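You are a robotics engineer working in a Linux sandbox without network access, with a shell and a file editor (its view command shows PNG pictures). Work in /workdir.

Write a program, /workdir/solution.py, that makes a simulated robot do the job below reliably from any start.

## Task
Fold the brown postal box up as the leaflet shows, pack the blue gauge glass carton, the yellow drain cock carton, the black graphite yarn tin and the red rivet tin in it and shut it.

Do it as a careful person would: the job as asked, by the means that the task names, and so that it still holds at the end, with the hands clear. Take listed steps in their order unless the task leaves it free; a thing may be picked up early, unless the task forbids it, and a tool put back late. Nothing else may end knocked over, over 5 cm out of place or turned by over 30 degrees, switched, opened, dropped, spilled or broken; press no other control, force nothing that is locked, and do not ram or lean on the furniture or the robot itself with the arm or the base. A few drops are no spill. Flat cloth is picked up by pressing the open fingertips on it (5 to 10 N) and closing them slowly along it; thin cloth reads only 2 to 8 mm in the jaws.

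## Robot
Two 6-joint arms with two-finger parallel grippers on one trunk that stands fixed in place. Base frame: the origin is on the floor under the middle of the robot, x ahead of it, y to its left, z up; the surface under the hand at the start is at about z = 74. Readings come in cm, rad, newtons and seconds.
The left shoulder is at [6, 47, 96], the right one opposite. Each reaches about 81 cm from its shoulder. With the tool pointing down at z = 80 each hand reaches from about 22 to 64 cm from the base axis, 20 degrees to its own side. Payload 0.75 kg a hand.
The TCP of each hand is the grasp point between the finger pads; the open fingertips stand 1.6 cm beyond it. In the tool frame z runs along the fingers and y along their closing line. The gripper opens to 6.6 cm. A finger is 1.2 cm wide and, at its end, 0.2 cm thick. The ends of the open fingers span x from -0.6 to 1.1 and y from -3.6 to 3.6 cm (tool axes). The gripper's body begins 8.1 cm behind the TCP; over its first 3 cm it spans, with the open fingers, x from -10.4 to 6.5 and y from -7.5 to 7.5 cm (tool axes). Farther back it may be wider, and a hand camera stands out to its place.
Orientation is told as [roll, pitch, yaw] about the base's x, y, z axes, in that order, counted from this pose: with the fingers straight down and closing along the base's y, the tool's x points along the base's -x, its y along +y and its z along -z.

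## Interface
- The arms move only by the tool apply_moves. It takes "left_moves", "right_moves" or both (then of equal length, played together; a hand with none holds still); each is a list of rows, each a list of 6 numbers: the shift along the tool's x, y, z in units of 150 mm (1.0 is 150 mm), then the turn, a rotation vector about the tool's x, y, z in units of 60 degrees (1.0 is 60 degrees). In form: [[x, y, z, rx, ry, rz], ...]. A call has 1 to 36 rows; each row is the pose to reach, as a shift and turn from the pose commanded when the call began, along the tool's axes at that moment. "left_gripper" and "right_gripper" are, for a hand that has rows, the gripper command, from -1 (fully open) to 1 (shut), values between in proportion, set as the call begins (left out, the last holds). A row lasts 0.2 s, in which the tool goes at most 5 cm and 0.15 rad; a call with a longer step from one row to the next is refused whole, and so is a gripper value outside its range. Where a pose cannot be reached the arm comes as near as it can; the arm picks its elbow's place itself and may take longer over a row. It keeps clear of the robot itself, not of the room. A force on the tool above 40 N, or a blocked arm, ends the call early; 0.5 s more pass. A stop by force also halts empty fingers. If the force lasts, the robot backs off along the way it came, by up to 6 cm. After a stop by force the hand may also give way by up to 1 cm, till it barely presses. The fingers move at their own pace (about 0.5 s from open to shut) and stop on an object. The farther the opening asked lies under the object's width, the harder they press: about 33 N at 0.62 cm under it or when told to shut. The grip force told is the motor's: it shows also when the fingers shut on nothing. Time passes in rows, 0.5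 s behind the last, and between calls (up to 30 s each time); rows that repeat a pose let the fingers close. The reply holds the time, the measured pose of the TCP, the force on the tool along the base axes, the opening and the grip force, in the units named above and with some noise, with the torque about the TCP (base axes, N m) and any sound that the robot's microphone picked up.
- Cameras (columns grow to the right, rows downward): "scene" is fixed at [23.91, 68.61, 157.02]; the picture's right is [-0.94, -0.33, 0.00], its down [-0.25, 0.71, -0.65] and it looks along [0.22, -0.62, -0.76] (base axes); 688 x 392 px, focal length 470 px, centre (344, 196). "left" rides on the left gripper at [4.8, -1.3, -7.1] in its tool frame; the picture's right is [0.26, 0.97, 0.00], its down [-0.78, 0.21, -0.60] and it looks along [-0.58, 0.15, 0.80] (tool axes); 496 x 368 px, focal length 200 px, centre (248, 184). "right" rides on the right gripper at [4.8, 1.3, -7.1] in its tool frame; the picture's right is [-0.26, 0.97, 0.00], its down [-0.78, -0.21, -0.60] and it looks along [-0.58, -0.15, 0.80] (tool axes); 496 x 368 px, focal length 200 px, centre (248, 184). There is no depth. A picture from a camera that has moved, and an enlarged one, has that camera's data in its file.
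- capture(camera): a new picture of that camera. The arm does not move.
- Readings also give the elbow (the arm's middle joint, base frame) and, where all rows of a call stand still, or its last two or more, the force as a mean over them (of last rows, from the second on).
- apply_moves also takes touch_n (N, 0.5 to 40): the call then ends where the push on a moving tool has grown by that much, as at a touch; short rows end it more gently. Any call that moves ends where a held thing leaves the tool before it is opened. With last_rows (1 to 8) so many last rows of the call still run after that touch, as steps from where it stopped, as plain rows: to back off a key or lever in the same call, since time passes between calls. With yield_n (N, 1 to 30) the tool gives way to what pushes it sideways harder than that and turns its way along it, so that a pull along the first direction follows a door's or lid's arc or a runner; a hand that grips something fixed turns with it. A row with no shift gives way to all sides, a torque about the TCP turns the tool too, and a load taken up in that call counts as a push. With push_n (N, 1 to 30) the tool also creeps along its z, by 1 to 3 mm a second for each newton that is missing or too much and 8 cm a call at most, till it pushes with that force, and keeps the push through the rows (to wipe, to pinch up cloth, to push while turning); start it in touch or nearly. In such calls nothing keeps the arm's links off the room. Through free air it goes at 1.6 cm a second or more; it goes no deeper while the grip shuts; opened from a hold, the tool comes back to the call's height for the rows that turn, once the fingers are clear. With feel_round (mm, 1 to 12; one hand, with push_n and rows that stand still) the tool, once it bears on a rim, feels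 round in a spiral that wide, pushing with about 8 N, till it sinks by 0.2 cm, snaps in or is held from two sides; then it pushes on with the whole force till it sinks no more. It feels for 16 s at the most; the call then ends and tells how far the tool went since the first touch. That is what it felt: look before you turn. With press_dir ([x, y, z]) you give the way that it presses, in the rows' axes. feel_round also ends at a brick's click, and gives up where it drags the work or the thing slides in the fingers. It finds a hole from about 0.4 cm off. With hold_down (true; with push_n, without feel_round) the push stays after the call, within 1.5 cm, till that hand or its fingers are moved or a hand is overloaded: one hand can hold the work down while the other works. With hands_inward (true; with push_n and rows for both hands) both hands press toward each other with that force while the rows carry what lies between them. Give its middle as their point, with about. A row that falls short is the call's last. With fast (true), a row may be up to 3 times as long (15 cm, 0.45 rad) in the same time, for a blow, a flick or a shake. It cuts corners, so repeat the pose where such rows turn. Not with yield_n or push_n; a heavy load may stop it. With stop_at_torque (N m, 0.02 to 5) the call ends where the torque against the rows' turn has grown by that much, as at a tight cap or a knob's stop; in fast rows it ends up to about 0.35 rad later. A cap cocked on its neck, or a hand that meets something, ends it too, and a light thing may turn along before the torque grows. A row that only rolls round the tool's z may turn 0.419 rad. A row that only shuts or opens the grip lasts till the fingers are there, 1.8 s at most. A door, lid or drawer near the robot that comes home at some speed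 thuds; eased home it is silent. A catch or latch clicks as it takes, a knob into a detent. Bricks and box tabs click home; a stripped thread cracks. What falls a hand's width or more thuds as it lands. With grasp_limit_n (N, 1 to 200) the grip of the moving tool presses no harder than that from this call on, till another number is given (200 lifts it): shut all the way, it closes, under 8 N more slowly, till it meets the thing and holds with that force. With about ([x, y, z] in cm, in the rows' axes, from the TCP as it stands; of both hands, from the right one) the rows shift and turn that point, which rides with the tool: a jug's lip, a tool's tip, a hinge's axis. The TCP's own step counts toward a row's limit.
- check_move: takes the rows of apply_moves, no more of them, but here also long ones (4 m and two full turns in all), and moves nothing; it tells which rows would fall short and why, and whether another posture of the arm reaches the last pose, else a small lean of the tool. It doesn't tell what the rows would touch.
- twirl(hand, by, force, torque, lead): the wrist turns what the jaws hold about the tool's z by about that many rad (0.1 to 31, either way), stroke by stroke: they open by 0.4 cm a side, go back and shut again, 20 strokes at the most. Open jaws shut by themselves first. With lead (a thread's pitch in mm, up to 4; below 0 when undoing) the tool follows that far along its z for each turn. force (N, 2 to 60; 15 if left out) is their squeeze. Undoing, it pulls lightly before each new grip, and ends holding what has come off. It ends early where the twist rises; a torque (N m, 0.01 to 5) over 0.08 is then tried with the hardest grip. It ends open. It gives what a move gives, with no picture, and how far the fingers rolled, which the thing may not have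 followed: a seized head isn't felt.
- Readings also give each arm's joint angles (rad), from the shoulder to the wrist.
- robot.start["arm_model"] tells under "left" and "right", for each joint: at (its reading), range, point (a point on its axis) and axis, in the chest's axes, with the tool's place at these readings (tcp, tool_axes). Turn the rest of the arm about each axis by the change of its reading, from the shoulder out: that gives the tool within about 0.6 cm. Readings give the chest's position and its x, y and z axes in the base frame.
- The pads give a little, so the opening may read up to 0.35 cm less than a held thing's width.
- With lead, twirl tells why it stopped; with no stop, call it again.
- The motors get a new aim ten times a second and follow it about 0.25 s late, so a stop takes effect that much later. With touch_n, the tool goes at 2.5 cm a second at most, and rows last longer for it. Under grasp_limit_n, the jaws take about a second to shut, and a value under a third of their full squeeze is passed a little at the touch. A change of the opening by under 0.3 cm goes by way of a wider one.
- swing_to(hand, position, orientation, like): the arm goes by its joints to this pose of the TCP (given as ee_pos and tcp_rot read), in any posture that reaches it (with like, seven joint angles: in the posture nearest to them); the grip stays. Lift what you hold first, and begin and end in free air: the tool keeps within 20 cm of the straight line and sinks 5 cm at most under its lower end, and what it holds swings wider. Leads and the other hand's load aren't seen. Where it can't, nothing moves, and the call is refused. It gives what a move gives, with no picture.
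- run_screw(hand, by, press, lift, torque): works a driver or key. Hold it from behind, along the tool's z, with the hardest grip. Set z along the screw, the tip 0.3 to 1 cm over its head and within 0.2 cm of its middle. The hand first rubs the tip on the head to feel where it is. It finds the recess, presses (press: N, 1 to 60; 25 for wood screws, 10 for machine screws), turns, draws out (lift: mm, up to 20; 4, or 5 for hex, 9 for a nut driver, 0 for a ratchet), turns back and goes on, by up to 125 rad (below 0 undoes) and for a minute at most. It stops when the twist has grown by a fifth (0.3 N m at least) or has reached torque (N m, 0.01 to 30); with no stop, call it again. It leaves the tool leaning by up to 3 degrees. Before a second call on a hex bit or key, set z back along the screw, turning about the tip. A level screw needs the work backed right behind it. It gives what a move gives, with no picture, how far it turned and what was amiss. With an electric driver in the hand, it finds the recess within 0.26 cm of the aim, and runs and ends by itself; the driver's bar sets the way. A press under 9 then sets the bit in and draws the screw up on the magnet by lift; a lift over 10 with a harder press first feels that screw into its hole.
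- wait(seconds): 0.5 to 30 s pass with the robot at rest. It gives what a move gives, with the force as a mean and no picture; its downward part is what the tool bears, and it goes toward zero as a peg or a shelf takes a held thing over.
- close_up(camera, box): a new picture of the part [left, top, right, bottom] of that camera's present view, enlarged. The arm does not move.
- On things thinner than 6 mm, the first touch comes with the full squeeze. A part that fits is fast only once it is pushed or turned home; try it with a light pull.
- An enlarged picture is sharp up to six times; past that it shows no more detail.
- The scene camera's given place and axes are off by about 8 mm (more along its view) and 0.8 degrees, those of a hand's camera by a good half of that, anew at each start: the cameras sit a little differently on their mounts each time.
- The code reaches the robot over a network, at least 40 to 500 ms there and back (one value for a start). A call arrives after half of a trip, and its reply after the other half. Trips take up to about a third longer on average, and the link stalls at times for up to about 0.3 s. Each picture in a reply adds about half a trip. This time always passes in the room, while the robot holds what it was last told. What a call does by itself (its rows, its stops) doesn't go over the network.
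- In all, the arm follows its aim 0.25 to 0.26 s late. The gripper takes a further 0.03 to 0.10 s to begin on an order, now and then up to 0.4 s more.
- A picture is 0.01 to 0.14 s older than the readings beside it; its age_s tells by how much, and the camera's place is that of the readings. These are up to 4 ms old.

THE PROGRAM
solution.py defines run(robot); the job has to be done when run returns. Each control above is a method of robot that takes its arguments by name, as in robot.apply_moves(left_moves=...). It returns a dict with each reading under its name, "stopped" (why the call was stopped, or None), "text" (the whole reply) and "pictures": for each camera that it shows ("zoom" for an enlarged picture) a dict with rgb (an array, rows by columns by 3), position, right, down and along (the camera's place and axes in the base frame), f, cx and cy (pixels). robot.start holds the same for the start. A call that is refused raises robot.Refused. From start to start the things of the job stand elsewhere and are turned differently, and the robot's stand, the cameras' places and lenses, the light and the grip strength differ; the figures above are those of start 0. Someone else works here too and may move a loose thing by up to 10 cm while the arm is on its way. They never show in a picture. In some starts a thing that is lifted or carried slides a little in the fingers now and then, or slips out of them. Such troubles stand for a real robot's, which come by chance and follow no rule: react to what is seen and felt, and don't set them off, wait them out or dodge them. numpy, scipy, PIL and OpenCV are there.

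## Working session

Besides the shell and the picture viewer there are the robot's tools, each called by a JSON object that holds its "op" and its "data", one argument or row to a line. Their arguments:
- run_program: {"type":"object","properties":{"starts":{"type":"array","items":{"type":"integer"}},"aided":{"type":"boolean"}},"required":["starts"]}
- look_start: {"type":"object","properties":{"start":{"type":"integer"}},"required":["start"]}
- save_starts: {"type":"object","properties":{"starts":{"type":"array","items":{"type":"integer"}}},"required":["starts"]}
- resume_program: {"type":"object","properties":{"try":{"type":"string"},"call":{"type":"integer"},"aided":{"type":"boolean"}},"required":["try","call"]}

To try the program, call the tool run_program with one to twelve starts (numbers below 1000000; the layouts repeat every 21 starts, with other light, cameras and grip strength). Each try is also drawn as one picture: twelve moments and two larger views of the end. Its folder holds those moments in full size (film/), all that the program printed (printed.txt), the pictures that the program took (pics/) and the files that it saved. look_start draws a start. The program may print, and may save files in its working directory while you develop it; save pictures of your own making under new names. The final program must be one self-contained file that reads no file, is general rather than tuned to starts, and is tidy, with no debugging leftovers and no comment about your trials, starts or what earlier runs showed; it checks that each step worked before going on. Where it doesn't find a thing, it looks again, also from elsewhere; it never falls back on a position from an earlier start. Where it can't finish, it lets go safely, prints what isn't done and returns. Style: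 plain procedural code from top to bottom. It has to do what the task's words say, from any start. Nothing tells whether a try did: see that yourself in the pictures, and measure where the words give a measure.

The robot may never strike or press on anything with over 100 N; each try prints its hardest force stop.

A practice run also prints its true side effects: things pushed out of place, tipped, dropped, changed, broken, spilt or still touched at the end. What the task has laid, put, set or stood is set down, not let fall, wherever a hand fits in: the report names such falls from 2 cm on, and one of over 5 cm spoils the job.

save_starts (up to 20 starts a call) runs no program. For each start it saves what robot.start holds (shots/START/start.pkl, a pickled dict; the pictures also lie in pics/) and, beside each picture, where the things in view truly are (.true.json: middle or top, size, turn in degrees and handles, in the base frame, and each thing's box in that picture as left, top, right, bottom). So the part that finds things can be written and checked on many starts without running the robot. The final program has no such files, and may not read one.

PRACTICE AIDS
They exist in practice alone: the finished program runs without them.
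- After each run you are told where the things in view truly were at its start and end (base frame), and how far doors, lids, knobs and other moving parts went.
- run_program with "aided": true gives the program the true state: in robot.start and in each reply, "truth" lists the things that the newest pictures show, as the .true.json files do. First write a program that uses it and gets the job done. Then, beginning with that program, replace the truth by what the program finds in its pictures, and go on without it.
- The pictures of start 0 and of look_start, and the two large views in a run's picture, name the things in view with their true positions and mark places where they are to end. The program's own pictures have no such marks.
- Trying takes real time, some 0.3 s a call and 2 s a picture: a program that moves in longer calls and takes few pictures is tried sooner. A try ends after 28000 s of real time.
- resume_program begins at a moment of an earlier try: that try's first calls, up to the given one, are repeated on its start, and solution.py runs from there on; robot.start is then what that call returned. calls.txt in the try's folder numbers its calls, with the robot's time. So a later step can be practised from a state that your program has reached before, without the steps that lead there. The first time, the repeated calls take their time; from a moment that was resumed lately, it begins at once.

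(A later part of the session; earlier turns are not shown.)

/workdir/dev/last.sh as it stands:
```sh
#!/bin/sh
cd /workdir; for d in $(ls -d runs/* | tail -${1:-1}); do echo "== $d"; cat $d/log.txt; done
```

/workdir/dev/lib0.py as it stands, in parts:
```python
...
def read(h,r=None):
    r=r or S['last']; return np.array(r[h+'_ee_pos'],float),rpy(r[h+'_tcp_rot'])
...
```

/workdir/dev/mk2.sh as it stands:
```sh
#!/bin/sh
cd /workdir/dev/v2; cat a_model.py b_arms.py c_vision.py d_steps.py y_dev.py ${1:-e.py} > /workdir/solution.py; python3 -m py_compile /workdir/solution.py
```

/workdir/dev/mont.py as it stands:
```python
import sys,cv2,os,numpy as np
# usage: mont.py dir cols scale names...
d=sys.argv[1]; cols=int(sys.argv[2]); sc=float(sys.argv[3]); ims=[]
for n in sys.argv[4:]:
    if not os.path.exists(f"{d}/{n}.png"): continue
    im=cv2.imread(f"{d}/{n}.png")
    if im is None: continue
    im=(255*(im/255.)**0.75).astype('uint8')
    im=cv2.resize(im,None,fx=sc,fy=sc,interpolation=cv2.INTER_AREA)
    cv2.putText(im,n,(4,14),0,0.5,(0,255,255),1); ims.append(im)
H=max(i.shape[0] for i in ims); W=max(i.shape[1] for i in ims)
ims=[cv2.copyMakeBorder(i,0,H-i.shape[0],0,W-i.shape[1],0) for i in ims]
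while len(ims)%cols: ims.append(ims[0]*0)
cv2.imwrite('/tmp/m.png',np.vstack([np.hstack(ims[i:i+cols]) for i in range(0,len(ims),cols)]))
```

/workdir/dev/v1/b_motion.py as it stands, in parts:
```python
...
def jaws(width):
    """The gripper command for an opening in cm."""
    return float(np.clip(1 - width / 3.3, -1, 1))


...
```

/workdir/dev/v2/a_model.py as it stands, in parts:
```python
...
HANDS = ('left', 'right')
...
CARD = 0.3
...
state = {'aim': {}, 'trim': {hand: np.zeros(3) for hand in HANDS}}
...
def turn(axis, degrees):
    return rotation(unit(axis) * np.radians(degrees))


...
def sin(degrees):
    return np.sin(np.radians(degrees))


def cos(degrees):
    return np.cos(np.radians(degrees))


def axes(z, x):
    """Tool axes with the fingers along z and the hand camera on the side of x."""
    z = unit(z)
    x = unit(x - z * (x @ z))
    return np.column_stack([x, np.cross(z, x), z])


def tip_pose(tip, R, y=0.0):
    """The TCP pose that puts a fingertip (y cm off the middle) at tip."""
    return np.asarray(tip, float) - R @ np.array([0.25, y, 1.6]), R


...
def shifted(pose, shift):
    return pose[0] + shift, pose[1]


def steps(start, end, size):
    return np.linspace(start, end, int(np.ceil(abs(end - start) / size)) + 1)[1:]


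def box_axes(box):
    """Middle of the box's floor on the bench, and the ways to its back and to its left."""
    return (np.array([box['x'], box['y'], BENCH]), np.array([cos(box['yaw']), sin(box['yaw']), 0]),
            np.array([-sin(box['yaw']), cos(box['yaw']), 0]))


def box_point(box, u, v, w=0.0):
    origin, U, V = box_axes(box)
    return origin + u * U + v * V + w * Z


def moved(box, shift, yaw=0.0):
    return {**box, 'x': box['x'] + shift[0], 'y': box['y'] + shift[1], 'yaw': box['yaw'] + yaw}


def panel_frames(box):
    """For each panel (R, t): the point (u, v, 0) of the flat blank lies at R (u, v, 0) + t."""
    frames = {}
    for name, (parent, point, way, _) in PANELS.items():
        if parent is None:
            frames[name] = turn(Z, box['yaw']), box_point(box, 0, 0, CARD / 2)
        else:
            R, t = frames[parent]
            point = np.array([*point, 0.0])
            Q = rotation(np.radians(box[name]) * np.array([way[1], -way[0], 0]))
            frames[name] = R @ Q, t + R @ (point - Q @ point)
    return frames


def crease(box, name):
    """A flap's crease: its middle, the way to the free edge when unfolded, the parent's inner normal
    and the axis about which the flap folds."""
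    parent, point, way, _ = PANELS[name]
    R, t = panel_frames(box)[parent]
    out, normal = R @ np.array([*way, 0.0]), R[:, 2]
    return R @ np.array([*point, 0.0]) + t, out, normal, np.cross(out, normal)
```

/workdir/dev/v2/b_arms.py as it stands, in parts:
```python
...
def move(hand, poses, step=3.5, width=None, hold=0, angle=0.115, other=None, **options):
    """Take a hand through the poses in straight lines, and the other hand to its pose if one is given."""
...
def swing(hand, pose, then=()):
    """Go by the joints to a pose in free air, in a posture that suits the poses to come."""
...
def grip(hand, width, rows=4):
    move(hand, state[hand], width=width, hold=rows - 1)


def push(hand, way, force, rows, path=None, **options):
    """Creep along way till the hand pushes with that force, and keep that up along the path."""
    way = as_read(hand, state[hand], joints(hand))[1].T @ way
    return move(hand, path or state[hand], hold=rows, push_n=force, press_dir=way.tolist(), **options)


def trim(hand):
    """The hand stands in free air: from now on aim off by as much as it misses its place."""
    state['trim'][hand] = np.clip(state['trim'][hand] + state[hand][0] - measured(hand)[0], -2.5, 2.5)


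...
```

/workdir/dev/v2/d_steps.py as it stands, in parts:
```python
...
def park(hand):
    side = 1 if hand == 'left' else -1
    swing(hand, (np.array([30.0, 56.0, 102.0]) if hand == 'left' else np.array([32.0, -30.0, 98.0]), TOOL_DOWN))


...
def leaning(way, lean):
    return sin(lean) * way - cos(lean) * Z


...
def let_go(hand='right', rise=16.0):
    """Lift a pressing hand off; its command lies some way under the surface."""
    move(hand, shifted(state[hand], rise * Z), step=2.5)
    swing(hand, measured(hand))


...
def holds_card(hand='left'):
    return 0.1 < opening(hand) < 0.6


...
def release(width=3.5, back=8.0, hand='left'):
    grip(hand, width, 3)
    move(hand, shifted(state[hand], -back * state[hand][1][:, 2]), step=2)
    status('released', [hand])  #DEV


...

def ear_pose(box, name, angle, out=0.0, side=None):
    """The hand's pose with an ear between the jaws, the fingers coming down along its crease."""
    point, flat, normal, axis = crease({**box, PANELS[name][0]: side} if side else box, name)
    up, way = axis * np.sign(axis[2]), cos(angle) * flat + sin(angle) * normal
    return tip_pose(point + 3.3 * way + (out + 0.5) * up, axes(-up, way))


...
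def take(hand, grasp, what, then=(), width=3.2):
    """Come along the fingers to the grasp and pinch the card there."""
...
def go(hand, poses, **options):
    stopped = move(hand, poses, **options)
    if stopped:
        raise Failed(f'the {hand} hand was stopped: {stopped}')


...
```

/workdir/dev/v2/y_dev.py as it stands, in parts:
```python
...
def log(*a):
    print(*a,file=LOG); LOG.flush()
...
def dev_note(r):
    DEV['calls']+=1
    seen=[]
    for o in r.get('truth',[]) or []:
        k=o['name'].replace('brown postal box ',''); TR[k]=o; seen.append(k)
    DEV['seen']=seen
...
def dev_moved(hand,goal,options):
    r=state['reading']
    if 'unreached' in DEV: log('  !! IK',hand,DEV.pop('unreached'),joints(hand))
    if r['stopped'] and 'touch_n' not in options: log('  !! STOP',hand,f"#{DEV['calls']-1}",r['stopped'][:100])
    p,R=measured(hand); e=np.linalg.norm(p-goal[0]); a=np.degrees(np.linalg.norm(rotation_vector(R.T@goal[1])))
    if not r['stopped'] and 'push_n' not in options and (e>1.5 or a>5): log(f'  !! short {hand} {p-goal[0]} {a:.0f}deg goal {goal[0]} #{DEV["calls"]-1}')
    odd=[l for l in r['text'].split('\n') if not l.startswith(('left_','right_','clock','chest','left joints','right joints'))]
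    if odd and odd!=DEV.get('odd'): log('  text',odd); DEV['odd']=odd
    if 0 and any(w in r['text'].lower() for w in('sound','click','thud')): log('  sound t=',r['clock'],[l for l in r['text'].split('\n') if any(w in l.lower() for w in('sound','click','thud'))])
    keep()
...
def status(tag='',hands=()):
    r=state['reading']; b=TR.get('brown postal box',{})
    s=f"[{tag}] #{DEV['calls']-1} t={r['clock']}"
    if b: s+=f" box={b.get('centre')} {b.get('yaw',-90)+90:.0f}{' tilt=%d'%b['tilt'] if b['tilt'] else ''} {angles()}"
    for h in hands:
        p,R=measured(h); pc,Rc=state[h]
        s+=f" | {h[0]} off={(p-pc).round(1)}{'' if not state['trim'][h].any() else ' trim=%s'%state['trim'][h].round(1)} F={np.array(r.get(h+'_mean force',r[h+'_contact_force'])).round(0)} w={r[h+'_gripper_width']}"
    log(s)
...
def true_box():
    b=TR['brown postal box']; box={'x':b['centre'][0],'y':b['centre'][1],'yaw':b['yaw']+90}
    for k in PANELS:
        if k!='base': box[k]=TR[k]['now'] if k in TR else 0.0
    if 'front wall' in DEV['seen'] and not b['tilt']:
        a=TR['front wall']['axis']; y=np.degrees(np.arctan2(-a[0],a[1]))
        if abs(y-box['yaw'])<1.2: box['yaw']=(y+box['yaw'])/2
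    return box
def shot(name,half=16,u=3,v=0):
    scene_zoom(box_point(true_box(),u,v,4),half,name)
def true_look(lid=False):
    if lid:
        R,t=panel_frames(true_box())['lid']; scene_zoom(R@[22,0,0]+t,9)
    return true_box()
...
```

{"op": "resume_program", "data": {
  "try": "064_start10",
  "call": 175,
  "aided": true
}}

```text
start 10: the program ran to its end; ended at 378 s after 13 calls; force stops 0; side effects: none; picture: runs/065_start10/film.png
truly, at the start (base frame, cm): brown postal box middle [42.6, 28.2, 74.1], turned -63.0 degrees; blue gauge glass carton middle [43.2, -1.3, 76.0], turned -82.0 degrees; brown postal box inside top [42.8, 28.2, 74.3], turned -63.0 degrees; yellow drain cock carton middle [31.6, -2.5, 76.0], turned -82.0 degrees; black graphite yarn tin middle [44.5, -10.4, 75.9], turned -82.0 degrees; red rivet tin middle [32.9, -11.6, 75.9], turned -82.0 degrees; order board middle [37.6, -5.9, 74.5], turned -82.0 degrees; brown postal box front wall middle [33.6, 23.6, 74.1], turned to -0.0 degrees (shut 90.0, open 0.0); brown postal box wall top middle [31.2, 22.3, 74.1], turned to -0.0 degrees (shut 90.0, open 0.0); brown postal box inner wall middle [28.8, 21.1, 74.1], turned to -0.0 degrees (shut 90.0, open 0.0); brown postal box right front ear middle [39.2, 12.3, 74.1], turned to -0.0 degrees (shut 90.0, open 0.0); brown postal box right side middle [48.3, 17.0, 74.1], turned to 0.0 degrees (shut 90.0, open 0.0); brown postal box left front ear middle [27.8, 34.7, 74.1], turned to -0.0 degrees (shut 90.0, open 0.0); brown postal box left side middle [36.9, 39.4, 74.1], turned to 0.0 degrees (shut 90.0, open 0.0); brown postal box back wall middle [51.6, 32.7, 74.1], turned to -0.0 degrees (shut 90.0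, open 0.0); brown postal box right back ear middle [57.2, 21.5, 74.1], turned to 0.0 degrees (shut 90.0, open 0.0)
truly, at the end (base frame, cm): brown postal box middle [38.4, 15.2, 74.1], turned 3.0 degrees; blue gauge glass carton middle [43.2, -1.3, 76.0], turned -82.0 degrees; brown postal box inside top [38.4, 15.4, 74.3], turned 3.0 degrees; yellow drain cock carton middle [31.6, -2.5, 76.0], turned -82.0 degrees; black graphite yarn tin middle [44.5, -10.4, 75.9], turned -82.0 degrees; red rivet tin middle [32.9, -11.6, 75.9], turned -82.0 degrees; brown postal box left side middle [28.2, 14.7, 76.6], turned to 88.7 degrees (shut 90.0, open 0.0); brown postal box left back ear middle [30.4, 22.6, 76.6], turned to 78.9 degrees (shut 90.0, open 0.0); brown postal box back wall middle [37.8, 25.3, 74.2], turned to 0.1 degrees (shut 90.0, open 0.0); brown postal box wall top middle [38.8, 7.9, 79.1], turned to 70.0 degrees (shut 90.0, open 0.0); brown postal box inner wall middle [38.7, 8.3, 76.8], turned to 107.4 degrees (shut 90.0, open 0.0); brown postal box front wall middle [38.8, 7.5, 76.6], turned to 89.7 degrees (shut 90.0, open 0.0); brown postal box left lid wing middle [25.8, 34.5, 74.2], turned to 0.2 degrees (shut 90.0, open 0.0); brown postal box right back ear middle [45.5, 23.5, 76.6], turned to 77.4 degrees (shut 90.0, open 0.0); brown postal box lid middle [37.3, 34.8, 74.2], turned to -0.1 degrees (shut 90.0, open 0.0); brown postal box right side middle [48.6, 15.7, 76.6], turned to 88.8 degrees (shut 90.0, open 0.0)
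truly, parts that move: brown postal box front wall turns from 90 (shut) to 0 (open) degrees: -0 at the start, -0 to 90.5 on the way, 89.7 at the end; brown postal box wall top turns from 90 (shut) to 0 (open) degrees: -0 at the start, -0 to 71.2 on the way, 70 at the end; brown postal box inner wall turns from 90 (shut) to 0 (open) degrees: -0 at the start, -0 to 111.6 on the way, 107.4 at the end; brown postal box right front ear turns from 90 (shut) to 0 (open) degrees: -0 at the start, -0 to 89.6 on the way, 89.6 at the end; brown postal box right side turns from 90 (shut) to 0 (open) degrees: 0 at the start, 0 to 89.1 on the way, 88.8 at the end; brown postal box left front ear turns from 90 (shut) to 0 (open) degrees: -0 at the start, -0 to 90 on the way, 89.6 at the end; brown postal box left side turns from 90 (shut) to 0 (open) degrees: 0 at the start, 0 to 88.8 on the way, 88.7 at the end; brown postal box back wall turns from 90 (shut) to 0 (open) degrees: -0 at the start, -1.9 to 0.2 on the way, 0.1 at the end
```

```bash
sh /workdir/dev/last.sh | cut -c1-300 | grep -v "^left_\|^right_\|^chest"
```

```text
== runs/065_start10
resumed 356.9 356.9
[grip 22 20.3] #177 t=359.2 box=[38.3, 15.2, 74.1] 93 ls=88 rs=89 lfe=90 rfe=90 lbe=79 fw=90 wt=68 iw=112 | r off=[-0.5  0.4 -0.2] trim=[-0.5  0.4 -0.3] F=[ -9. -24.   5.] w=0.88
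[grip 15 17.7] #178 t=361.1 box=[38.3, 15.2, 74.1] 93 ls=89 rs=89 lfe=90 rfe=90 lbe=79 fw=90 wt=69 iw=111 | r off=[-0.4  0.4 -0.2] trim=[-0.5  0.4 -0.3] F=[ -9. -25.   5.] w=0.89
[grip 10 10.8] #179 t=363.1 box=[38.3, 15.2, 74.1] 93 ls=89 rs=89 lfe=90 rfe=90 lbe=79 fw=90 wt=69 iw=111 | r off=[-0.4  0.4 -0.2] trim=[-0.5  0.4 -0.3] F=[ -9. -25.   5.] w=0.94
[grip 7 7.7] #180 t=365.0 box=[38.3, 15.2, 74.1] 93 ls=89 rs=89 lfe=90 rfe=90 lbe=79 fw=90 wt=70 iw=110 | r off=[-0.4  0.4 -0.2] trim=[-0.5  0.4 -0.3] F=[ -9. -25.   5.] w=0.98
[grip] #181 t=366.9 box=[38.3, 15.2, 74.1] 93 ls=89 rs=89 lfe=90 rfe=90 lbe=79 fw=90 wt=71 iw=109 | r off=[-0.4  0.5 -0.2] trim=[-0.5  0.4 -0.3] F=[ -9. -25.   5.] w=0.89
  !! short right [-1.4   1.1  -0.07] 0deg goal [33.54  7.1  76.65] #182
  !! short right [-1.37  1.05 -0.12] 1deg goal [31.67  6.22 85.41] #183
[released] #183 t=370.2 box=[38.4, 15.2, 74.1] 93 ls=89 lfe=90 rfe=90 lbe=79 rbe=77 fw=90 wt=70 iw=108 | r off=[-1.4  1.1 -0.1] trim=[-0.5  0.4 -0.3] F=[ 8. 21. -4.] w=3.48
[end] #188 t=377.5 box=[38.4, 15.2, 74.1] 93 ls=89 lfe=90 lbe=79 rbe=77 fw=90 wt=70 iw=107
```

```bash
cd /workdir/dev/v2; cat > e.py <<'EOF'
RESUME='/workdir/runs/064_start10'
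def body():
    box={**true_box(),'x':38.3,'y':15.2,'yaw':93.}; _,U,V=box_axes(box)
    move('right', state['right'], width=0, hold=4, grasp_limit_n=8)
    for f in (10,18,25):
        push('right', -Z, f, 5)
        status(f'push {f} {state["reading"]["right_grip_force"]}',['right'])
    log(list(state['reading'])[18:])
    move('right', state['right'], width=3, hold=3, grasp_limit_n=200)
    status('open',['right'])
    let_go('right',8)
    R=state['right'][1]
    for v in (5.5,):
        p=tip_pose(box_point(box,-7.1,v,5.1),R)
        move('right', shifted(p,1.5*Z), width=0, hold=3); trim('right')
        move('right', shifted(p,0.2*Z), hold=1)
        for f in (10,20):
            push('right', -Z, f, 5); status(f'press {f}',['right'])
        let_go('right',6)
    park('right')
    grip('left',3); let_go('left',9)
    shot('c',12,-2); status('end')
EOF
sh ../mk2.sh
```

```text
(no output)
```

{"op": "resume_program", "data": {
  "try": "064_start10",
  "call": 175,
  "aided": true
}}

```text
start 10: the program ran to its end; ended at 384 s after 18 calls; force stops 1, the hardest at 40 N; side effects: none; picture: runs/066_start10/film.png
truly, at the start (base frame, cm): brown postal box middle [42.6, 28.2, 74.1], turned -63.0 degrees; blue gauge glass carton middle [43.2, -1.3, 76.0], turned -82.0 degrees; brown postal box inside top [42.8, 28.2, 74.3], turned -63.0 degrees; yellow drain cock carton middle [31.6, -2.5, 76.0], turned -82.0 degrees; black graphite yarn tin middle [44.5, -10.4, 75.9], turned -82.0 degrees; red rivet tin middle [32.9, -11.6, 75.9], turned -82.0 degrees; order board middle [37.6, -5.9, 74.5], turned -82.0 degrees; brown postal box front wall middle [33.6, 23.6, 74.1], turned to -0.0 degrees (shut 90.0, open 0.0); brown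 postal box wall top middle [31.2, 22.3, 74.1], turned to -0.0 degrees (shut 90.0, open 0.0); brown postal box inner wall middle [28.8, 21.1, 74.1], turned to -0.0 degrees (shut 90.0, open 0.0); brown postal box right front ear middle [39.2, 12.3, 74.1], turned to -0.0 degrees (shut 90.0, open 0.0); brown postal box right side middle [48.3, 17.0, 74.1], turned to 0.0 degrees (shut 90.0, open 0.0); brown postal box left front ear middle [27.8, 34.7, 74.1], turned to -0.0 degrees (shut 90.0, open 0.0); brown postal box left side middle [36.9, 39.4, 74.1], turned to 0.0 degrees (shut 90.0, open 0.0); brown postal box back wall middle [51.6, 32.7, 74.1], turned to -0.0 degrees (shut 90.0, open 0.0); brown postal box right back ear middle [57.2, 21.5, 74.1], turned to 0.0 degrees (shut 90.0, open 0.0)
truly, at the end (base frame, cm): brown postal box middle [38.6, 15.5, 74.2], turned 4.0 degrees; blue gauge glass carton middle [43.2, -1.3, 76.0], turned -82.0 degrees; brown postal box inside top [38.5, 15.7, 74.3], turned 4.0 degrees; yellow drain cock carton middle [31.6, -2.5, 76.0], turned -82.0 degrees; black graphite yarn tin middle [44.5, -10.4, 75.9], turned -82.0 degrees; red rivet tin middle [32.9, -11.6, 75.9], turned -82.0 degrees; brown postal box left side middle [28.4, 14.8, 76.6], turned to 89.1 degrees (shut 90.0, open 0.0); brown postal box left back ear middle [30.5, 22.8, 76.6], turned to 78.9 degrees (shut 90.0, open 0.0); brown postal box wall top middle [39.1, 8.2, 79.0], turned to 87.7 degrees (shut 90.0, open 0.0); brown postal box back wall middle [37.8, 25.6, 74.2], turned to -0.0 degrees (shut 90.0, open 0.0); brown postal box inner wall middle [39.1, 8.6, 76.6], turned to 91.5 degrees (shut 90.0, open 0.0); brown postal box front wall middle [39.1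, 7.9, 76.6], turned to 89.4 degrees (shut 90.0, open 0.0); brown postal box left lid wing middle [25.6, 34.6, 74.2], turned to 0.2 degrees (shut 90.0, open 0.0); brown postal box right back ear middle [45.5, 24.0, 76.6], turned to 77.4 degrees (shut 90.0, open 0.0); brown postal box lid middle [37.1, 35.1, 74.1], turned to 0.0 degrees (shut 90.0, open 0.0); brown postal box right front ear middle [46.3, 8.7, 76.6], turned to 89.6 degrees (shut 90.0, open 0.0)
truly, parts that move: brown postal box front wall turns from 90 (shut) to 0 (open) degrees: -0 at the start, -0 to 90.7 on the way, 89.4 at the end; brown postal box wall top turns from 90 (shut) to 0 (open) degrees: -0 at the start, -0 to 87.7 on the way, 87.7 at the end; brown postal box inner wall turns from 90 (shut) to 0 (open) degrees: -0 at the start, -0 to 111.6 on the way, 91.5 at the end; brown postal box right front ear turns from 90 (shut) to 0 (open) degrees: -0 at the start, -0 to 89.6 on the way, 89.6 at the end; brown postal box right side turns from 90 (shut) to 0 (open) degrees: 0 at the start, 0 to 89.1 on the way, 89.1 at the end; brown postal box left front ear turns from 90 (shut) to 0 (open) degrees: -0 at the start, -0 to 90.8 on the way, 89.6 at the end; brown postal box left side turns from 90 (shut) to 0 (open) degrees: 0 at the start, 0 to 89.1 on the way, 89.1 at the end; brown postal box back wall turns from 90 (shut) to 0 (open) degrees: -0 at the start, -1.9 to 0.1 on the way, -0 at the end
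```

```bash
sh /workdir/dev/last.sh | cut -c1-300 | grep -v "^left_\|^right_\|^chest"
```

```text
== runs/066_start10
resumed 356.9 356.9
[push 10 9.2] #177 t=360.6 box=[38.3, 15.2, 74.1] 93 ls=89 rs=89 lfe=90 lbe=79 rbe=77 fw=90 wt=79 iw=101 | r off=[-0.4  0.4 -0.4] trim=[-0.5  0.4 -0.3] F=[ -9. -26.  12.] w=0.94
[push 18 6.2] #178 t=362.6 box=[38.4, 15.5, 74.1] 94 ls=89 rs=89 lfe=90 lbe=79 rbe=77 fw=90 wt=80 iw=100 | r off=[-0.   0.6 -0.7] trim=[-0.5  0.4 -0.3] F=[-11. -28.  17.] w=1.01
  !! STOP right #179 stopped in row 3 (right hand): the force on the tool passed its limit at 40 N (the readings are from
  text ['stops so far: 1, the hardest at 40 N', 'stopped in row 3 (right hand): the force on the tool passed its limit at 40 N (the readings are from after the stop); the commanded pose is now the measured one']
[push 25 6.6] #179 t=363.7 box=[38.5, 15.5, 74.1] 94 ls=89 rs=89 lfe=90 lbe=79 rbe=77 fw=90 wt=80 iw=100 | r off=[0. 0. 0.] trim=[-0.5  0.4 -0.3] F=[-11. -31.  20.] w=1.04
['right_grip_force', 'right_joint angles', 'right_elbow', "right joints allow a turn about the tool's z of", 'chest position', 'chest axes', 'stops so far', 'stopped in row 3 (right hand)', 'truth', 'pictures']
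  text ['stops so far: 1, the hardest at 40 N']
[open] #180 t=365.3 box=[38.5, 15.5, 74.1] 94 ls=89 rs=89 lfe=90 lbe=79 rbe=77 fw=90 wt=80 iw=99 | r off=[-0.4  0.8  0.8] trim=[-0.5  0.4 -0.3] F=[ 1.  2. -1.] w=3.02
  text ['heard: click, click', 'stops so far: 1, the hardest at 40 N']
[press 10] #185 t=372.4 box=[38.6, 15.6, 74.1] 94 ls=89 rs=89 lfe=91 lbe=79 rbe=77 fw=91 wt=81 iw=98 | r off=[0.1 0.3 0. ] trim=[0.2 0.1 0.5] F=[0. 1. 8.] w=0.0
  text ['stops so far: 1, the hardest at 40 N']
[press 20] #186 t=374.4 box=[38.7, 15.8, 74.1] 95 ls=89 rs=89 lfe=91 lbe=79 rbe=77 fw=91 wt=87 iw=92 | r off=[ 0.3  0.5 -0. ] trim=[0.2 0.1 0.5] F=[-4. -6. 19.] w=0.0
  !! short right [-0.01 -0.15 -2.96] 0deg goal [33.06  7.63 86.9 ] #187
[end] #193 t=383.3 box=[38.6, 15.5, 74.2] 94 ls=89 lfe=90 lbe=79 rbe=77 fw=89 wt=88 iw=92
```

```bash
cd /workdir/dev/v2; python3 - <<'EOF'
s=open('a_model.py').read()
s=s.replace("""            frames[name] = turn(Z, box['yaw']), box_point(box, 0, 0, CARD / 2)
""","""            Q, foot = turn(box_axes(box)[2], -box.get('tilt', 0)), box_point(box, -7.8, 0)
            frames[name] = Q @ turn(Z, box['yaw']), foot + Q @ (box_point(box, 0, 0, CARD / 2) - foot)
""")
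s=s.replace('''def crease(box, name):''','''def on_panel(box, name, u, v, w=0.0):
    R, t = panel_frames(box)[name]
    return R @ [u, v, w] + t


def crease(box, name):''')
open('a_model.py','w').write(s)
s=open('d_steps.py').read()
s+='''

def front_grasp(box, v=4.0, slant=12):
    """The right hand's pose with the finished front wall between its jaws."""
    _, V, up = panel_frames(box)['base'][0].T
    return tip_pose(on_panel(box, 'base', -7.33, v, 1.6), axes(-cos(slant) * up - sin(slant) * V, V))


def raise_back_wall(box):
    """The right hand tips the box forward, so that the left gets under the lid and pushes the back wall up."""
    _, U, V = box_axes(box)

    def behind(radius, angle, tilt, lean):
        tip = on_panel({**box, 'tilt': tilt, 'back wall': angle, 'lid': 0}, 'lid', 7.66 + radius, 3, -0.3)
        return tip_pose(tip, axes(leaning(-U, lean), V))

    go('right', front_grasp({**box, 'tilt': 20}), hold=1)
    status('tilted', ['right'])  #DEV
    under = behind(17, -15, 20, 60)
    swing('left', shifted(under, 11 * U + 6 * Z), [under, behind(7, 95, 12, 50)])
    go('left', [shifted(under, 8 * U), under], step=2.5, width=0)
    status('under', HANDS)  #DEV
    shot('under', 24, 10)  #DEV
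    go('left', [behind(17, a, 20, 60) for a in (0, 15, 30, 40)], step=2.5)
    go('left', behind(13, 62, 12, 60), step=2, other=front_grasp({**box, 'tilt': 12}))
    status('rising', HANDS)  #DEV
    go('left', [behind(r, a, 12, 55) for r, a in ((10, 74), (7.5, 86), (6.5, 100))], step=1.2, hold=2)
    status('upright', HANDS)  #DEV
    shot('upright', 24, 10)  #DEV
    go('left', [behind(r, a, 12, 60) for r, a in ((12, 70), (17, 50), (21, 35), (28, 30))], step=2.5)
    status('back', HANDS)  #DEV


def wing_pose(box, name, angle, slant):
    """The hand's pose with a wing's front end between the jaws, the fingers slanting from along its crease."""
    point, flat, normal, _ = crease(box, name)
    ahead, way = panel_frames(box)['lid'][0][:, 0], cos(angle) * flat + sin(angle) * normal
    return point + 3.5 * ahead + 2.8 * way, axes(-cos(slant) * ahead - sin(slant) * way, way)


def fold_wing(box, name, end=165):
    path = [wing_pose(box, name, a, np.interp(a, [20, 100], [0, 25])) for a in steps(0, end, 7)]
    take('left', wing_pose(box, name, 0, 0), name, path, width=6.0)
    status('pinched', HANDS)  #DEV
    go('left', path[:13], hold=1)
    true_look(True); status('half', HANDS)  #DEV
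    go('left', path[13:], hold=3)
    true_look(True); status(f'{name} {end}', HANDS)  #DEV
    shot(name[0] + 'wing', 20, 14)  #DEV
    go('left', path[:11:-1], hold=1)
    release(3.5, 8)
    true_look(True); status('rest')  #DEV
'''
open('d_steps.py','w').write(s)
s=open('y_dev.py').read()
s=s.replace("""        if k!='base': box[k]=TR[k]['now'] if k in TR else 0.0
""","""        if k!='base': box[k]=TR[k]['now'] if k in TR else 0.0
    if b['tilt']:
        box['tilt']=b['tilt']; U=box_axes(box)[1]; box=moved(box,7.8*(1-cos(b['tilt']))*U)
""")
s=s.replace("k=o['name'].replace('brown postal box ','');","k=o['name'].replace('brown postal box ','').replace('lid flap','tuck flap');")
s=s.replace("odd=[l for l in r['text'].split('\\n') if not l.startswith(('left_',","odd=[l[:150] for l in r['text'].split('\\n') if not l.startswith(('stop','left_',")
open('y_dev.py','w').write(s)
EOF
cat > e.py <<'EOF'
RESUME='/workdir/runs/066_start10'
def body():
    box=true_box()
    take('right', front_grasp({**box,'tilt':12}), 'front wall', width=4.5)
    status('held',['right'])
    raise_back_wall(box)
    box=true_look(True); status('look')
    fold_wing(box,'left lid wing')
    box=true_look(True)
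    fold_wing(box,'right lid wing')
    shot('end',20,10)
EOF
sed -i 's/return 0.1 < opening(hand) < 0.6/return 0.1 < opening(hand) < 1.3/' d_steps.py
sh ../mk2.sh; tail -3 /workdir/runs/066_start10/calls.txt
```

```text
191 382.3 s apply_moves
192 383.3 s swing_to
193 383.5 s close_up
```

{"op": "resume_program", "data": {
  "try": "066_start10",
  "call": 193,
  "aided": true
}}

```text
start 10: the program crashed; ended at 410 s after 14 calls; force stops 1, the hardest at 40 N; side effects: post box front is still touched; post box inner is still touched; picture: runs/067_start10/film.png
truly, at the start (base frame, cm): brown postal box middle [42.6, 28.2, 74.1], turned -63.0 degrees; blue gauge glass carton middle [43.2, -1.3, 76.0], turned -82.0 degrees; brown postal box inside top [42.8, 28.2, 74.3], turned -63.0 degrees; yellow drain cock carton middle [31.6, -2.5, 76.0], turned -82.0 degrees; black graphite yarn tin middle [44.5, -10.4, 75.9], turned -82.0 degrees; red rivet tin middle [32.9, -11.6, 75.9], turned -82.0 degrees; order board middle [37.6, -5.9, 74.5], turned -82.0 degrees; brown postal box front wall middle [33.6, 23.6, 74.1], turned to -0.0 degrees (shut 90.0, open 0.0); brown postal box wall top middle [31.2, 22.3, 74.1], turned to -0.0 degrees (shut 90.0, open 0.0); brown postal box inner wall middle [28.8, 21.1, 74.1], turned to -0.0 degrees (shut 90.0, open 0.0); brown postal box right front ear middle [39.2, 12.3, 74.1], turned to -0.0 degrees (shut 90.0, open 0.0); brown postal box right side middle [48.3, 17.0, 74.1], turned to 0.0 degrees (shut 90.0, open 0.0); brown postal box left front ear middle [27.8, 34.7, 74.1], turned to -0.0 degrees (shut 90.0, open 0.0); brown postal box left side middle [36.9, 39.4, 74.1], turned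 to 0.0 degrees (shut 90.0, open 0.0); brown postal box back wall middle [51.6, 32.7, 74.1], turned to -0.0 degrees (shut 90.0, open 0.0); brown postal box right back ear middle [57.2, 21.5, 74.1], turned to 0.0 degrees (shut 90.0, open 0.0)
truly, at the end (base frame, cm): brown postal box middle [38.9, 15.1, 75.6], turned 4.0 degrees; blue gauge glass carton middle [43.2, -1.3, 76.0], turned -82.0 degrees; brown postal box inside top [38.9, 15.2, 75.8], turned 4.0 degrees; yellow drain cock carton middle [31.6, -2.5, 76.0], turned -82.0 degrees; black graphite yarn tin middle [44.5, -10.4, 75.9], turned -82.0 degrees; red rivet tin middle [32.9, -11.6, 75.9], turned -82.0 degrees; brown postal box left front ear middle [32.2, 6.9, 76.6], turned to 89.6 degrees (shut 90.0, open 0.0); brown postal box inner wall middle [39.4, 7.7, 76.7], turned to 93.8 degrees (shut 90.0, open 0.0); brown postal box front wall middle [39.4, 7.1, 76.5], turned to 89.5 degrees (shut 90.0, open 0.0); brown postal box wall top middle [39.4, 7.0, 78.9], turned to 86.8 degrees (shut 90.0, open 0.0); brown postal box left side middle [28.8, 14.0, 78.0], turned to 89.1 degrees (shut 90.0, open 0.0); brown postal box right front ear middle [46.7, 7.9, 76.6], turned to 89.6 degrees (shut 90.0, open 0.0); order board middle [37.6, -5.9, 74.5], turned -82.0 degrees; brown postal box lid flap middle [37.9, 30.8, 94.1], turned to 1.2 degrees (shut 90.0, open 0.0); brown postal box right side middle [49.1, 15.3, 78.0], turned to 89.1 degrees (shut 90.0, open 0.0); brown postal box back wall middle [38.3, 24.9, 77.7], turned to 3.2 degrees (shut 90.0, open 0.0)
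truly, parts that move: brown postal box front wall turns from 90 (shut) to 0 (open) degrees: -0 at the start, -0 to 90.7 on the way, 89.5 at the end; brown postal box wall top turns from 90 (shut) to 0 (open) degrees: -0 at the start, -0 to 88.9 on the way, 86.8 at the end; brown postal box inner wall turns from 90 (shut) to 0 (open) degrees: -0 at the start, -0 to 111.6 on the way, 93.8 at the end; brown postal box right front ear turns from 90 (shut) to 0 (open) degrees: -0 at the start, -0 to 90 on the way, 89.6 at the end; brown postal box right side turns from 90 (shut) to 0 (open) degrees: 0 at the start, 0 to 89.1 on the way, 89.1 at the end; brown postal box left front ear turns from 90 (shut) to 0 (open) degrees: -0 at the start, -0 to 90.8 on the way, 89.6 at the end; brown postal box left side turns from 90 (shut) to 0 (open) degrees: 0 at the start, 0 to 89.1 on the way, 89.1 at the end; brown postal box back wall turns from 90 (shut) to 0 (open) degrees: -0 at the start, -2.3 to 16.2 on the way, 3.2 at the end
Traceback (most recent call last):
  File "solution.py", line 1081, in run
    try: body()
         ~~~~^^
  File "solution.py", line 1099, in body
    fold_wing(box,'left lid wing')
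    ~~~~~~~~~^^^^^^^^^^^^^^^^^^^^^
  File "solution.py", line 993, in fold_wing
    take('left', wing_pose(box, name, 0, 0), name, path, width=6.0)
    ~~~~^^^^^^^^^^^^^^^^^^^^^^^^^^^^^^^^^^^^^^^^^^^^^^^^^^^^^^^^^^^
  File "solution.py", line 850, in take
    swing(hand, shifted(grasp, 9 * back), [grasp, *then])
    ~~~~~^^^^^^^^^^^^^^^^^^^^^^^^^^^^^^^^^^^^^^^^^^^^^^^^
  File "solution.py", line 326, in swing
    note(state['robot'].swing_to(hand=hand, position=p.tolist(), orientation=orientation.tolist(), like=angles.tolist()))
         ~~~~~~~~~~~~~~~~~~~~~~~^^^^^^^^^^^^^^^^^^^^^^^^^^^^^^^^^^^^^^^^^^^^^^^^^^^^^^^^^^^^^^^^^^^^^^^^^^^^^^^^^^^^^^^^
Refused: it found no way there; nothing moved
```

```bash
sh /workdir/dev/last.sh | cut -c1-300
```

```text
== runs/067_start10
resumed 383.3 383.5
[around] #194 t=388.1 box=[38.6, 15.5, 74.2] 94 ls=89 rs=89 lfe=90 rfe=90 lbe=79 fw=89 wt=88 iw=92 | r off=[-0.2 -0.  -0.1] F=[ -8. -16.   3.] w=4.48
[held] #195 t=390.0 box=[38.7, 15.3, 75.5] 94 tilt=10 ls=89 rs=89 lfe=90 rfe=90 lbe=79 fw=90 wt=89 iw=92 bw=-2 | r off=[-0.1  0.1 -0.1] F=[ -9. -16.   4.] w=0.88
[tilted] #196 t=391.4 box=[38.7, 14.9, 76.6] 94 tilt=19 ls=89 lfe=90 rfe=90 lbe=79 fw=90 wt=89 iw=92 bw=-2 | r off=[-0.1 -0.  -0.1] F=[ 9. 18. -6.] w=0.87
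[under] #198 t=396.8 box=[38.7, 14.8, 76.7] 94 tilt=19 ls=89 lfe=90 rfe=90 fw=90 wt=89 iw=92 | l off=[-0.  -0.  -0.4] F=[  6.   4. -10.] w=0.0 | r off=[-0.1 -0.1 -0. ] F=[ 6. 12. -6.] w=0.87
[rising] #201 t=401.3 box=[39.4, 14.6, 76.0] 93 tilt=14 ls=89 lfe=90 rfe=90 lbe=79 fw=90 wt=88 iw=92 bw=16 lid=56 | l off=[ 0.2  0.3 -0. ] F=[1. 3. 5.] w=0.0 | r off=[ 0.6 -0.6 -0.1] F=[ -9. -19.   2.] w=0.87
[upright] #202 t=404.3 box=[39.3, 14.8, 75.5] 93 tilt=11 ls=89 lfe=90 rfe=90 lbe=79 fw=90 wt=87 iw=94 bw=8 lid=124 | l off=[0.  0.  0.1] F=[-7.  4.  5.] w=0.0 | r off=[ 0.5 -0.4 -0.1] F=[ -7. -17.   3.] w=0.87
[back] #204 t=407.9 box=[38.9, 15.1, 75.6] 94 tilt=11 ls=89 rs=89 lfe=90 lbe=79 rbe=78 fw=90 wt=87 iw=94 bw=3 | l off=[-0.3  0.2 -0.2] F=[ 2.  0. -7.] w=0.0 | r off=[ 0.2 -0.2 -0.1] F=[ -5. -10.   3.] w=0.81
[look] #205 t=407.9 box=[38.9, 15.1, 75.6] 94 tilt=11 ls=89 rs=89 lfe=90 rfe=90 lbe=79 fw=90 wt=87 iw=94
  !! no posture left [26.64 10.99 91.85]
```

```bash
cd /workdir; rm -f /tmp/m.png; python3 dev/mont.py runs/067_start10 2 0.8 under upright; cat runs/067_start10/log.txt | tail -3 | cut -c1-200
```

```text
[back] #204 t=407.9 box=[38.9, 15.1, 75.6] 94 tilt=11 ls=89 rs=89 lfe=90 lbe=79 rbe=78 fw=90 wt=87 iw=94 bw=3 | l off=[-0.3  0.2 -0.2] F=[ 2.  0. -7.] w=0.0 | r off=[ 0.2 -0.2 -0.1] F=[ -5. -10.   3.]
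[look] #205 t=407.9 box=[38.9, 15.1, 75.6] 94 tilt=11 ls=89 rs=89 lfe=90 rfe=90 lbe=79 fw=90 wt=87 iw=94
  !! no posture left [26.64 10.99 91.85]
```

View /tmp/m.png

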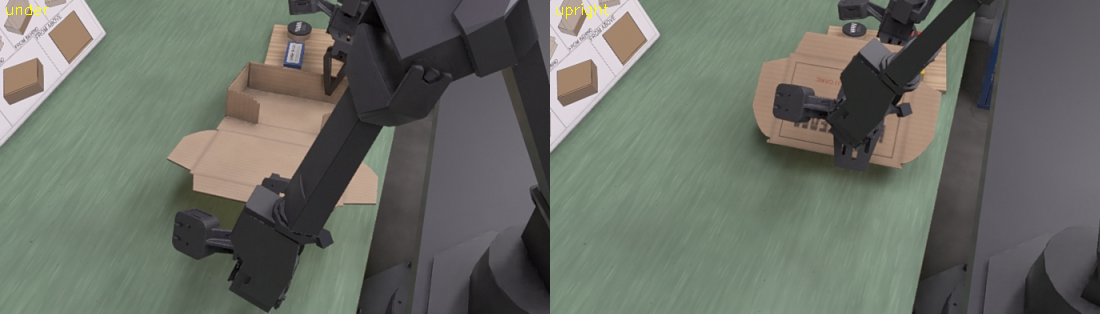

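```bash
cd /workdir/dev/v2; python3 - <<'EOF'
s=open('d_steps.py').read()
s=s.replace("def ear_pose(box, name, angle, out=0.0, side=None):","def ear_pose(box, name, angle, out=0.0, side=None, far=3.3):").replace("point + 3.3 * way + (out + 0.5) * up","point + far * way + (out + 0.5) * up")
open('d_steps.py','w').write(s)
EOF
cat > e.py <<'EOF'
RESUME='/workdir/runs/067_start10'
def body():
    box=true_box(); status('start')
    for name,far,end in (('left back ear',4.2,170),('right back ear',4.2,178)):
        start = box[name]
        path = [ear_pose(box, name, a, far=far) for a in steps(start, end, 7)]
        take('left', ear_pose(box, name, start, far=far), name, path)
        move('left', path, hold=3)
        status(f'{name} {end}', ['left'])  #DEV
        shot(name[0]+'ear',10,6)
        status()
        move('left', [ear_pose(box, name, a, far=far) for a in steps(end, 95, 7)], hold=1)
        release(2.5, 7)
    raise_back_wall(box)
    park('left')
    box=true_look(True); status('look')
    shot('end',20,10)
EOF
sh ../mk2.sh
```

```text
(no output)
```

{"op": "resume_program", "data": {
  "try": "067_start10",
  "call": 196,
  "aided": true
}}

```text
start 10: the program ran to its end; ended at 451 s after 28 calls; force stops 1, the hardest at 40 N; side effects: post box front is still touched; post box inner is still touched; picture: runs/068_start10/film.png
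truly, at the start (base frame, cm): brown postal box middle [42.6, 28.2, 74.1], turned -63.0 degrees; blue gauge glass carton middle [43.2, -1.3, 76.0], turned -82.0 degrees; brown postal box inside top [42.8, 28.2, 74.3], turned -63.0 degrees; yellow drain cock carton middle [31.6, -2.5, 76.0], turned -82.0 degrees; black graphite yarn tin middle [44.5, -10.4, 75.9], turned -82.0 degrees; red rivet tin middle [32.9, -11.6, 75.9], turned -82.0 degrees; order board middle [37.6, -5.9, 74.5], turned -82.0 degrees; brown postal box front wall middle [33.6, 23.6, 74.1], turned to -0.0 degrees (shut 90.0, open 0.0); brown postal box wall top middle [31.2, 22.3, 74.1], turned to -0.0 degrees (shut 90.0, open 0.0); brown postal box inner wall middle [28.8, 21.1, 74.1], turned to -0.0 degrees (shut 90.0, open 0.0); brown postal box right front ear middle [39.2, 12.3, 74.1], turned to -0.0 degrees (shut 90.0, open 0.0); brown postal box right side middle [48.3, 17.0, 74.1], turned to 0.0 degrees (shut 90.0, open 0.0); brown postal box left front ear middle [27.8, 34.7, 74.1], turned to -0.0 degrees (shut 90.0, open 0.0); brown postal box left side middle [36.9, 39.4, 74.1], turned to 0.0 degrees (shut 90.0, open 0.0); brown postal box back wall middle [51.6, 32.7, 74.1], turned to -0.0 degrees (shut 90.0, open 0.0); brown postal box right back ear middle [57.2, 21.5, 74.1], turned to 0.0 degrees (shut 90.0, open 0.0)
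truly, at the end (base frame, cm): brown postal box middle [37.8, 15.4, 75.6], turned 7.0 degrees; blue gauge glass carton middle [43.2, -1.3, 76.0], turned -82.0 degrees; brown postal box inside top [37.7, 15.5, 75.8], turned 7.0 degrees; yellow drain cock carton middle [31.6, -2.5, 76.0], turned -82.0 degrees; black graphite yarn tin middle [44.5, -10.4, 75.9], turned -82.0 degrees; brown postal box left front ear middle [31.5, 6.9, 76.7], turned to 89.6 degrees (shut 90.0, open 0.0); brown postal box inner wall middle [38.6, 8.1, 76.8], turned to 94.7 degrees (shut 90.0, open 0.0); brown postal box front wall middle [38.7, 7.5, 76.6], turned to 89.5 degrees (shut 90.0, open 0.0); brown postal box wall top middle [38.7, 7.4, 79.0], turned to 85.9 degrees (shut 90.0, open 0.0); brown postal box left side middle [27.7, 13.7, 78.0], turned to 89.0 degrees (shut 90.0, open 0.0); order board middle [37.6, -5.9, 74.5], turned -82.0 degrees; brown postal box left back ear middle [29.4, 21.7, 79.4], turned to 79.8 degrees (shut 90.0, open 0.0); brown postal box right side middle [47.9, 16.2, 77.9], turned to 89.1 degrees (shut 90.0, open 0.0); brown postal box back wall middle [36.6, 25.1, 77.7], turned to 7.9 degrees (shut 90.0, open 0.0); brown postal box right back ear middle [44.4, 23.1, 79.3], turned to 87.3 degrees (shut 90.0, open 0.0); brown postal box lid middle [36.2, 28.7, 85.5], turned to 61.3 degrees (shut 90.0, open 0.0)
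truly, parts that move: brown postal box front wall turns from 90 (shut) to 0 (open) degrees: -0 at the start, -0 to 89.5 on the way, 89.5 at the end; brown postal box wall top turns from 90 (shut) to 0 (open) degrees: -0 at the start, -0 to 88.8 on the way, 85.9 at the end; brown postal box inner wall turns from 90 (shut) to 0 (open) degrees: -0 at the start, -0 to 94.7 on the way, 94.7 at the end; brown postal box right front ear turns from 90 (shut) to 0 (open) degrees: -0 at the start, -0 to 90 on the way, 89.8 at the end; brown postal box right side turns from 90 (shut) to 0 (open) degrees: 0 at the start, 0 to 89.5 on the way, 89.1 at the end; brown postal box left front ear turns from 90 (shut) to 0 (open) degrees: -0 at the start, -0 to 90 on the way, 89.6 at the end; brown postal box left side turns from 90 (shut) to 0 (open) degrees: 0 at the start, 0 to 90.2 on the way, 89 at the end; brown postal box back wall turns from 90 (shut) to 0 (open) degrees: -0 at the start, -1.9 to 23.7 on the way, 7.9 at the end
```

```bash
sh /workdir/dev/last.sh | cut -c1-260; sed -n '193,200p' /workdir/runs/067_start10/calls.txt
```

```text
== runs/068_start10
resumed 390.0 390.0
[start] #195 t=390.0 box=[38.7, 15.3, 75.5] 94 tilt=10 ls=89 rs=89 lfe=90 lbe=79 rbe=77 wt=89 iw=92 bw=-2
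  !! no posture left [31.83 20.43 90.3 ]
[around] #197 t=397.1 box=[38.7, 15.4, 75.5] 94 tilt=10 ls=89 lfe=90 lbe=79 rbe=77 wt=89 iw=92 bw=-2 | l off=[ 0.  -0.1  0.2] F=[ 1. -1.  4.] w=3.16
  !! IK left [29.   17.2  80.58] [ 0.87  0.45  0.    1.87 -0.12  0.94 -2.88]
  !! STOP left #199 stopped in row 12 (right hand): the force on the tool passed its limit at 40 N (the readings are fro
  text ['left hand out of reach, approached as far as the arm can: row 12 (row 12: joint 6 at its end (1 is at the shoulder); short by 0.2 cm and 0.14 rad)']
[left back ear 170] #199 t=401.9 box=[39.4, 15.0, 75.4] 88 tilt=9 ls=90 rs=89 lfe=90 lbe=124 rbe=77 wt=88 iw=92 bw=-2 | l off=[0. 0. 0.] F=[-1. -6.  0.] w=0.17
[] #200 t=401.9 box=[39.4, 15.0, 75.4] 87 tilt=9 ls=90 lfe=90 rfe=90 lbe=124 rbe=77 fw=90 wt=88 iw=92 bw=-2
  !! IK left [30.46 17.91 80.71] [ 0.9   0.44  0.    1.87 -0.14  0.94 -3.04]
  !! short left [ 0.03 -1.81 -0.4 ] 49deg goal [32.   20.9  81.25] #201
  text ['left hand out of reach, approached as far as the arm can: row 3 (row 3: joint 6 at its end (1 is at the shoulder); short by 0.7 cm and 0.105 rad)']
  !! IK left [32.03 19.09 80.84] [ 0.9   0.42  0.    1.87 -0.15  0.93 -3.05]
  !! IK left [31.98 17.87 87.74] [ 0.92  0.29  0.    1.79 -0.13  1.14 -3.06]
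[released] #203 t=406.8 box=[38.0, 15.7, 75.6] 96 tilt=10 ls=90 rs=89 lfe=90 rfe=90 lbe=80 fw=90 wt=88 iw=92 bw=-2 | l off=[-0.1  0.1  0.9] F=[ 1. -0. -7.] w=2.48
[around] #205 t=413.0 box=[37.9, 15.8, 75.6] 96 tilt=10 ls=90 rs=89 lfe=90 rfe=90 rbe=77 fw=90 wt=88 iw=92 bw=-2 | l off=[-0.1  0.  -0.1] F=[ 1. -1.  5.] w=3.18
  !! short left [-0.19  0.68 -0.35] 8deg goal [48.59 18.51 80.56] #207
[right back ear 178] #207 t=422.2 box=[40.1, 14.4, 75.2] 95 tilt=8 ls=90 rs=89 lfe=90 rfe=90 rbe=150 fw=90 wt=88 iw=92 bw=-2 | l off=[-0.2  0.7 -0.4] F=[-18.  16.   2.] w=0.58
[] #208 t=422.2 box=[40.1, 14.4, 75.2] 95 tilt=8 ls=90 rs=89 lfe=90 lbe=80 rbe=150 fw=90 wt=88 iw=92 bw=-2
[released] #211 t=431.6 box=[37.9, 15.6, 75.5] 97 tilt=10 ls=90 rs=89 lfe=90 lbe=80 rbe=87 fw=90 wt=88 iw=93 bw=-2 | l off=[ 0.   0.1 -0.3] F=[ 1.  0. -7.] w=2.49
[tilted] #212 t=433.0 box=[37.6, 15.2, 76.5] 97 tilt=18 ls=90 rs=89 lfe=90 lbe=80 rbe=87 fw=90 wt=88 iw=93 bw=-2 | r off=[-0.8  0.1 -0. ] F=[ 9. 18. -7.] w=0.83
[under] #214 t=437.6 box=[37.8, 14.9, 76.5] 97 tilt=18 ls=90 lfe=90 fw=90 wt=88 iw=93 | l off=[-0.   0.1 -0.3] F=[  7.   4. -10.] w=0.0 | r off=[-0.5 -0.1 -0. ] F=[ 8. 12. -6.] w=0.83
[rising] #217 t=441.9 box=[38.5, 14.9, 75.9] 96 tilt=13 ls=89 lfe=90 rfe=90 wt=88 iw=93 bw=24 lid=50 | l off=[0.1 0.1 0. ] F=[-1.  3.  5.] w=0.0 | r off=[ 0.1 -0.4 -0. ] F=[ -8. -20.   2.] w=0.83
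[upright] #218 t=444.8 box=[38.2, 15.0, 75.4] 97 tilt=10 ls=89 lfe=90 lbe=80 rbe=87 wt=86 iw=95 bw=15 lid=121 | l off=[-0.   0.2 -0. ] F=[-7.  5.  6.] w=0.0 | r off=[-0.2 -0.3 -0. ] F=[ -8. -18.   2.] w=0.83
[back] #220 t=448.4 box=[37.8, 15.4, 75.6] 97 tilt=10 ls=89 rs=89 lfe=90 lbe=80 rbe=87 wt=86 iw=95 bw=8 | l off=[-0.1  0.1 -0.3] F=[ 0.  0. -8.] w=0.0 | r off=[-0.6  0.  -0. ] F=[ -6. -13.   2.] w=0.82
[look] #222 t=450.4 box=[37.8, 15.4, 75.6] 97 tilt=10 ls=89 rs=89 lfe=90 lbe=80 rbe=87 fw=90 wt=86 iw=95 bw=8
193 383.5 s close_up
194 385.6 s swing_to
195 388.1 s apply_moves
196 390.0 s apply_moves
197 391.4 s apply_moves
198 394.7 s swing_to
199 396.8 s apply_moves
200 397.1 s close_up
```

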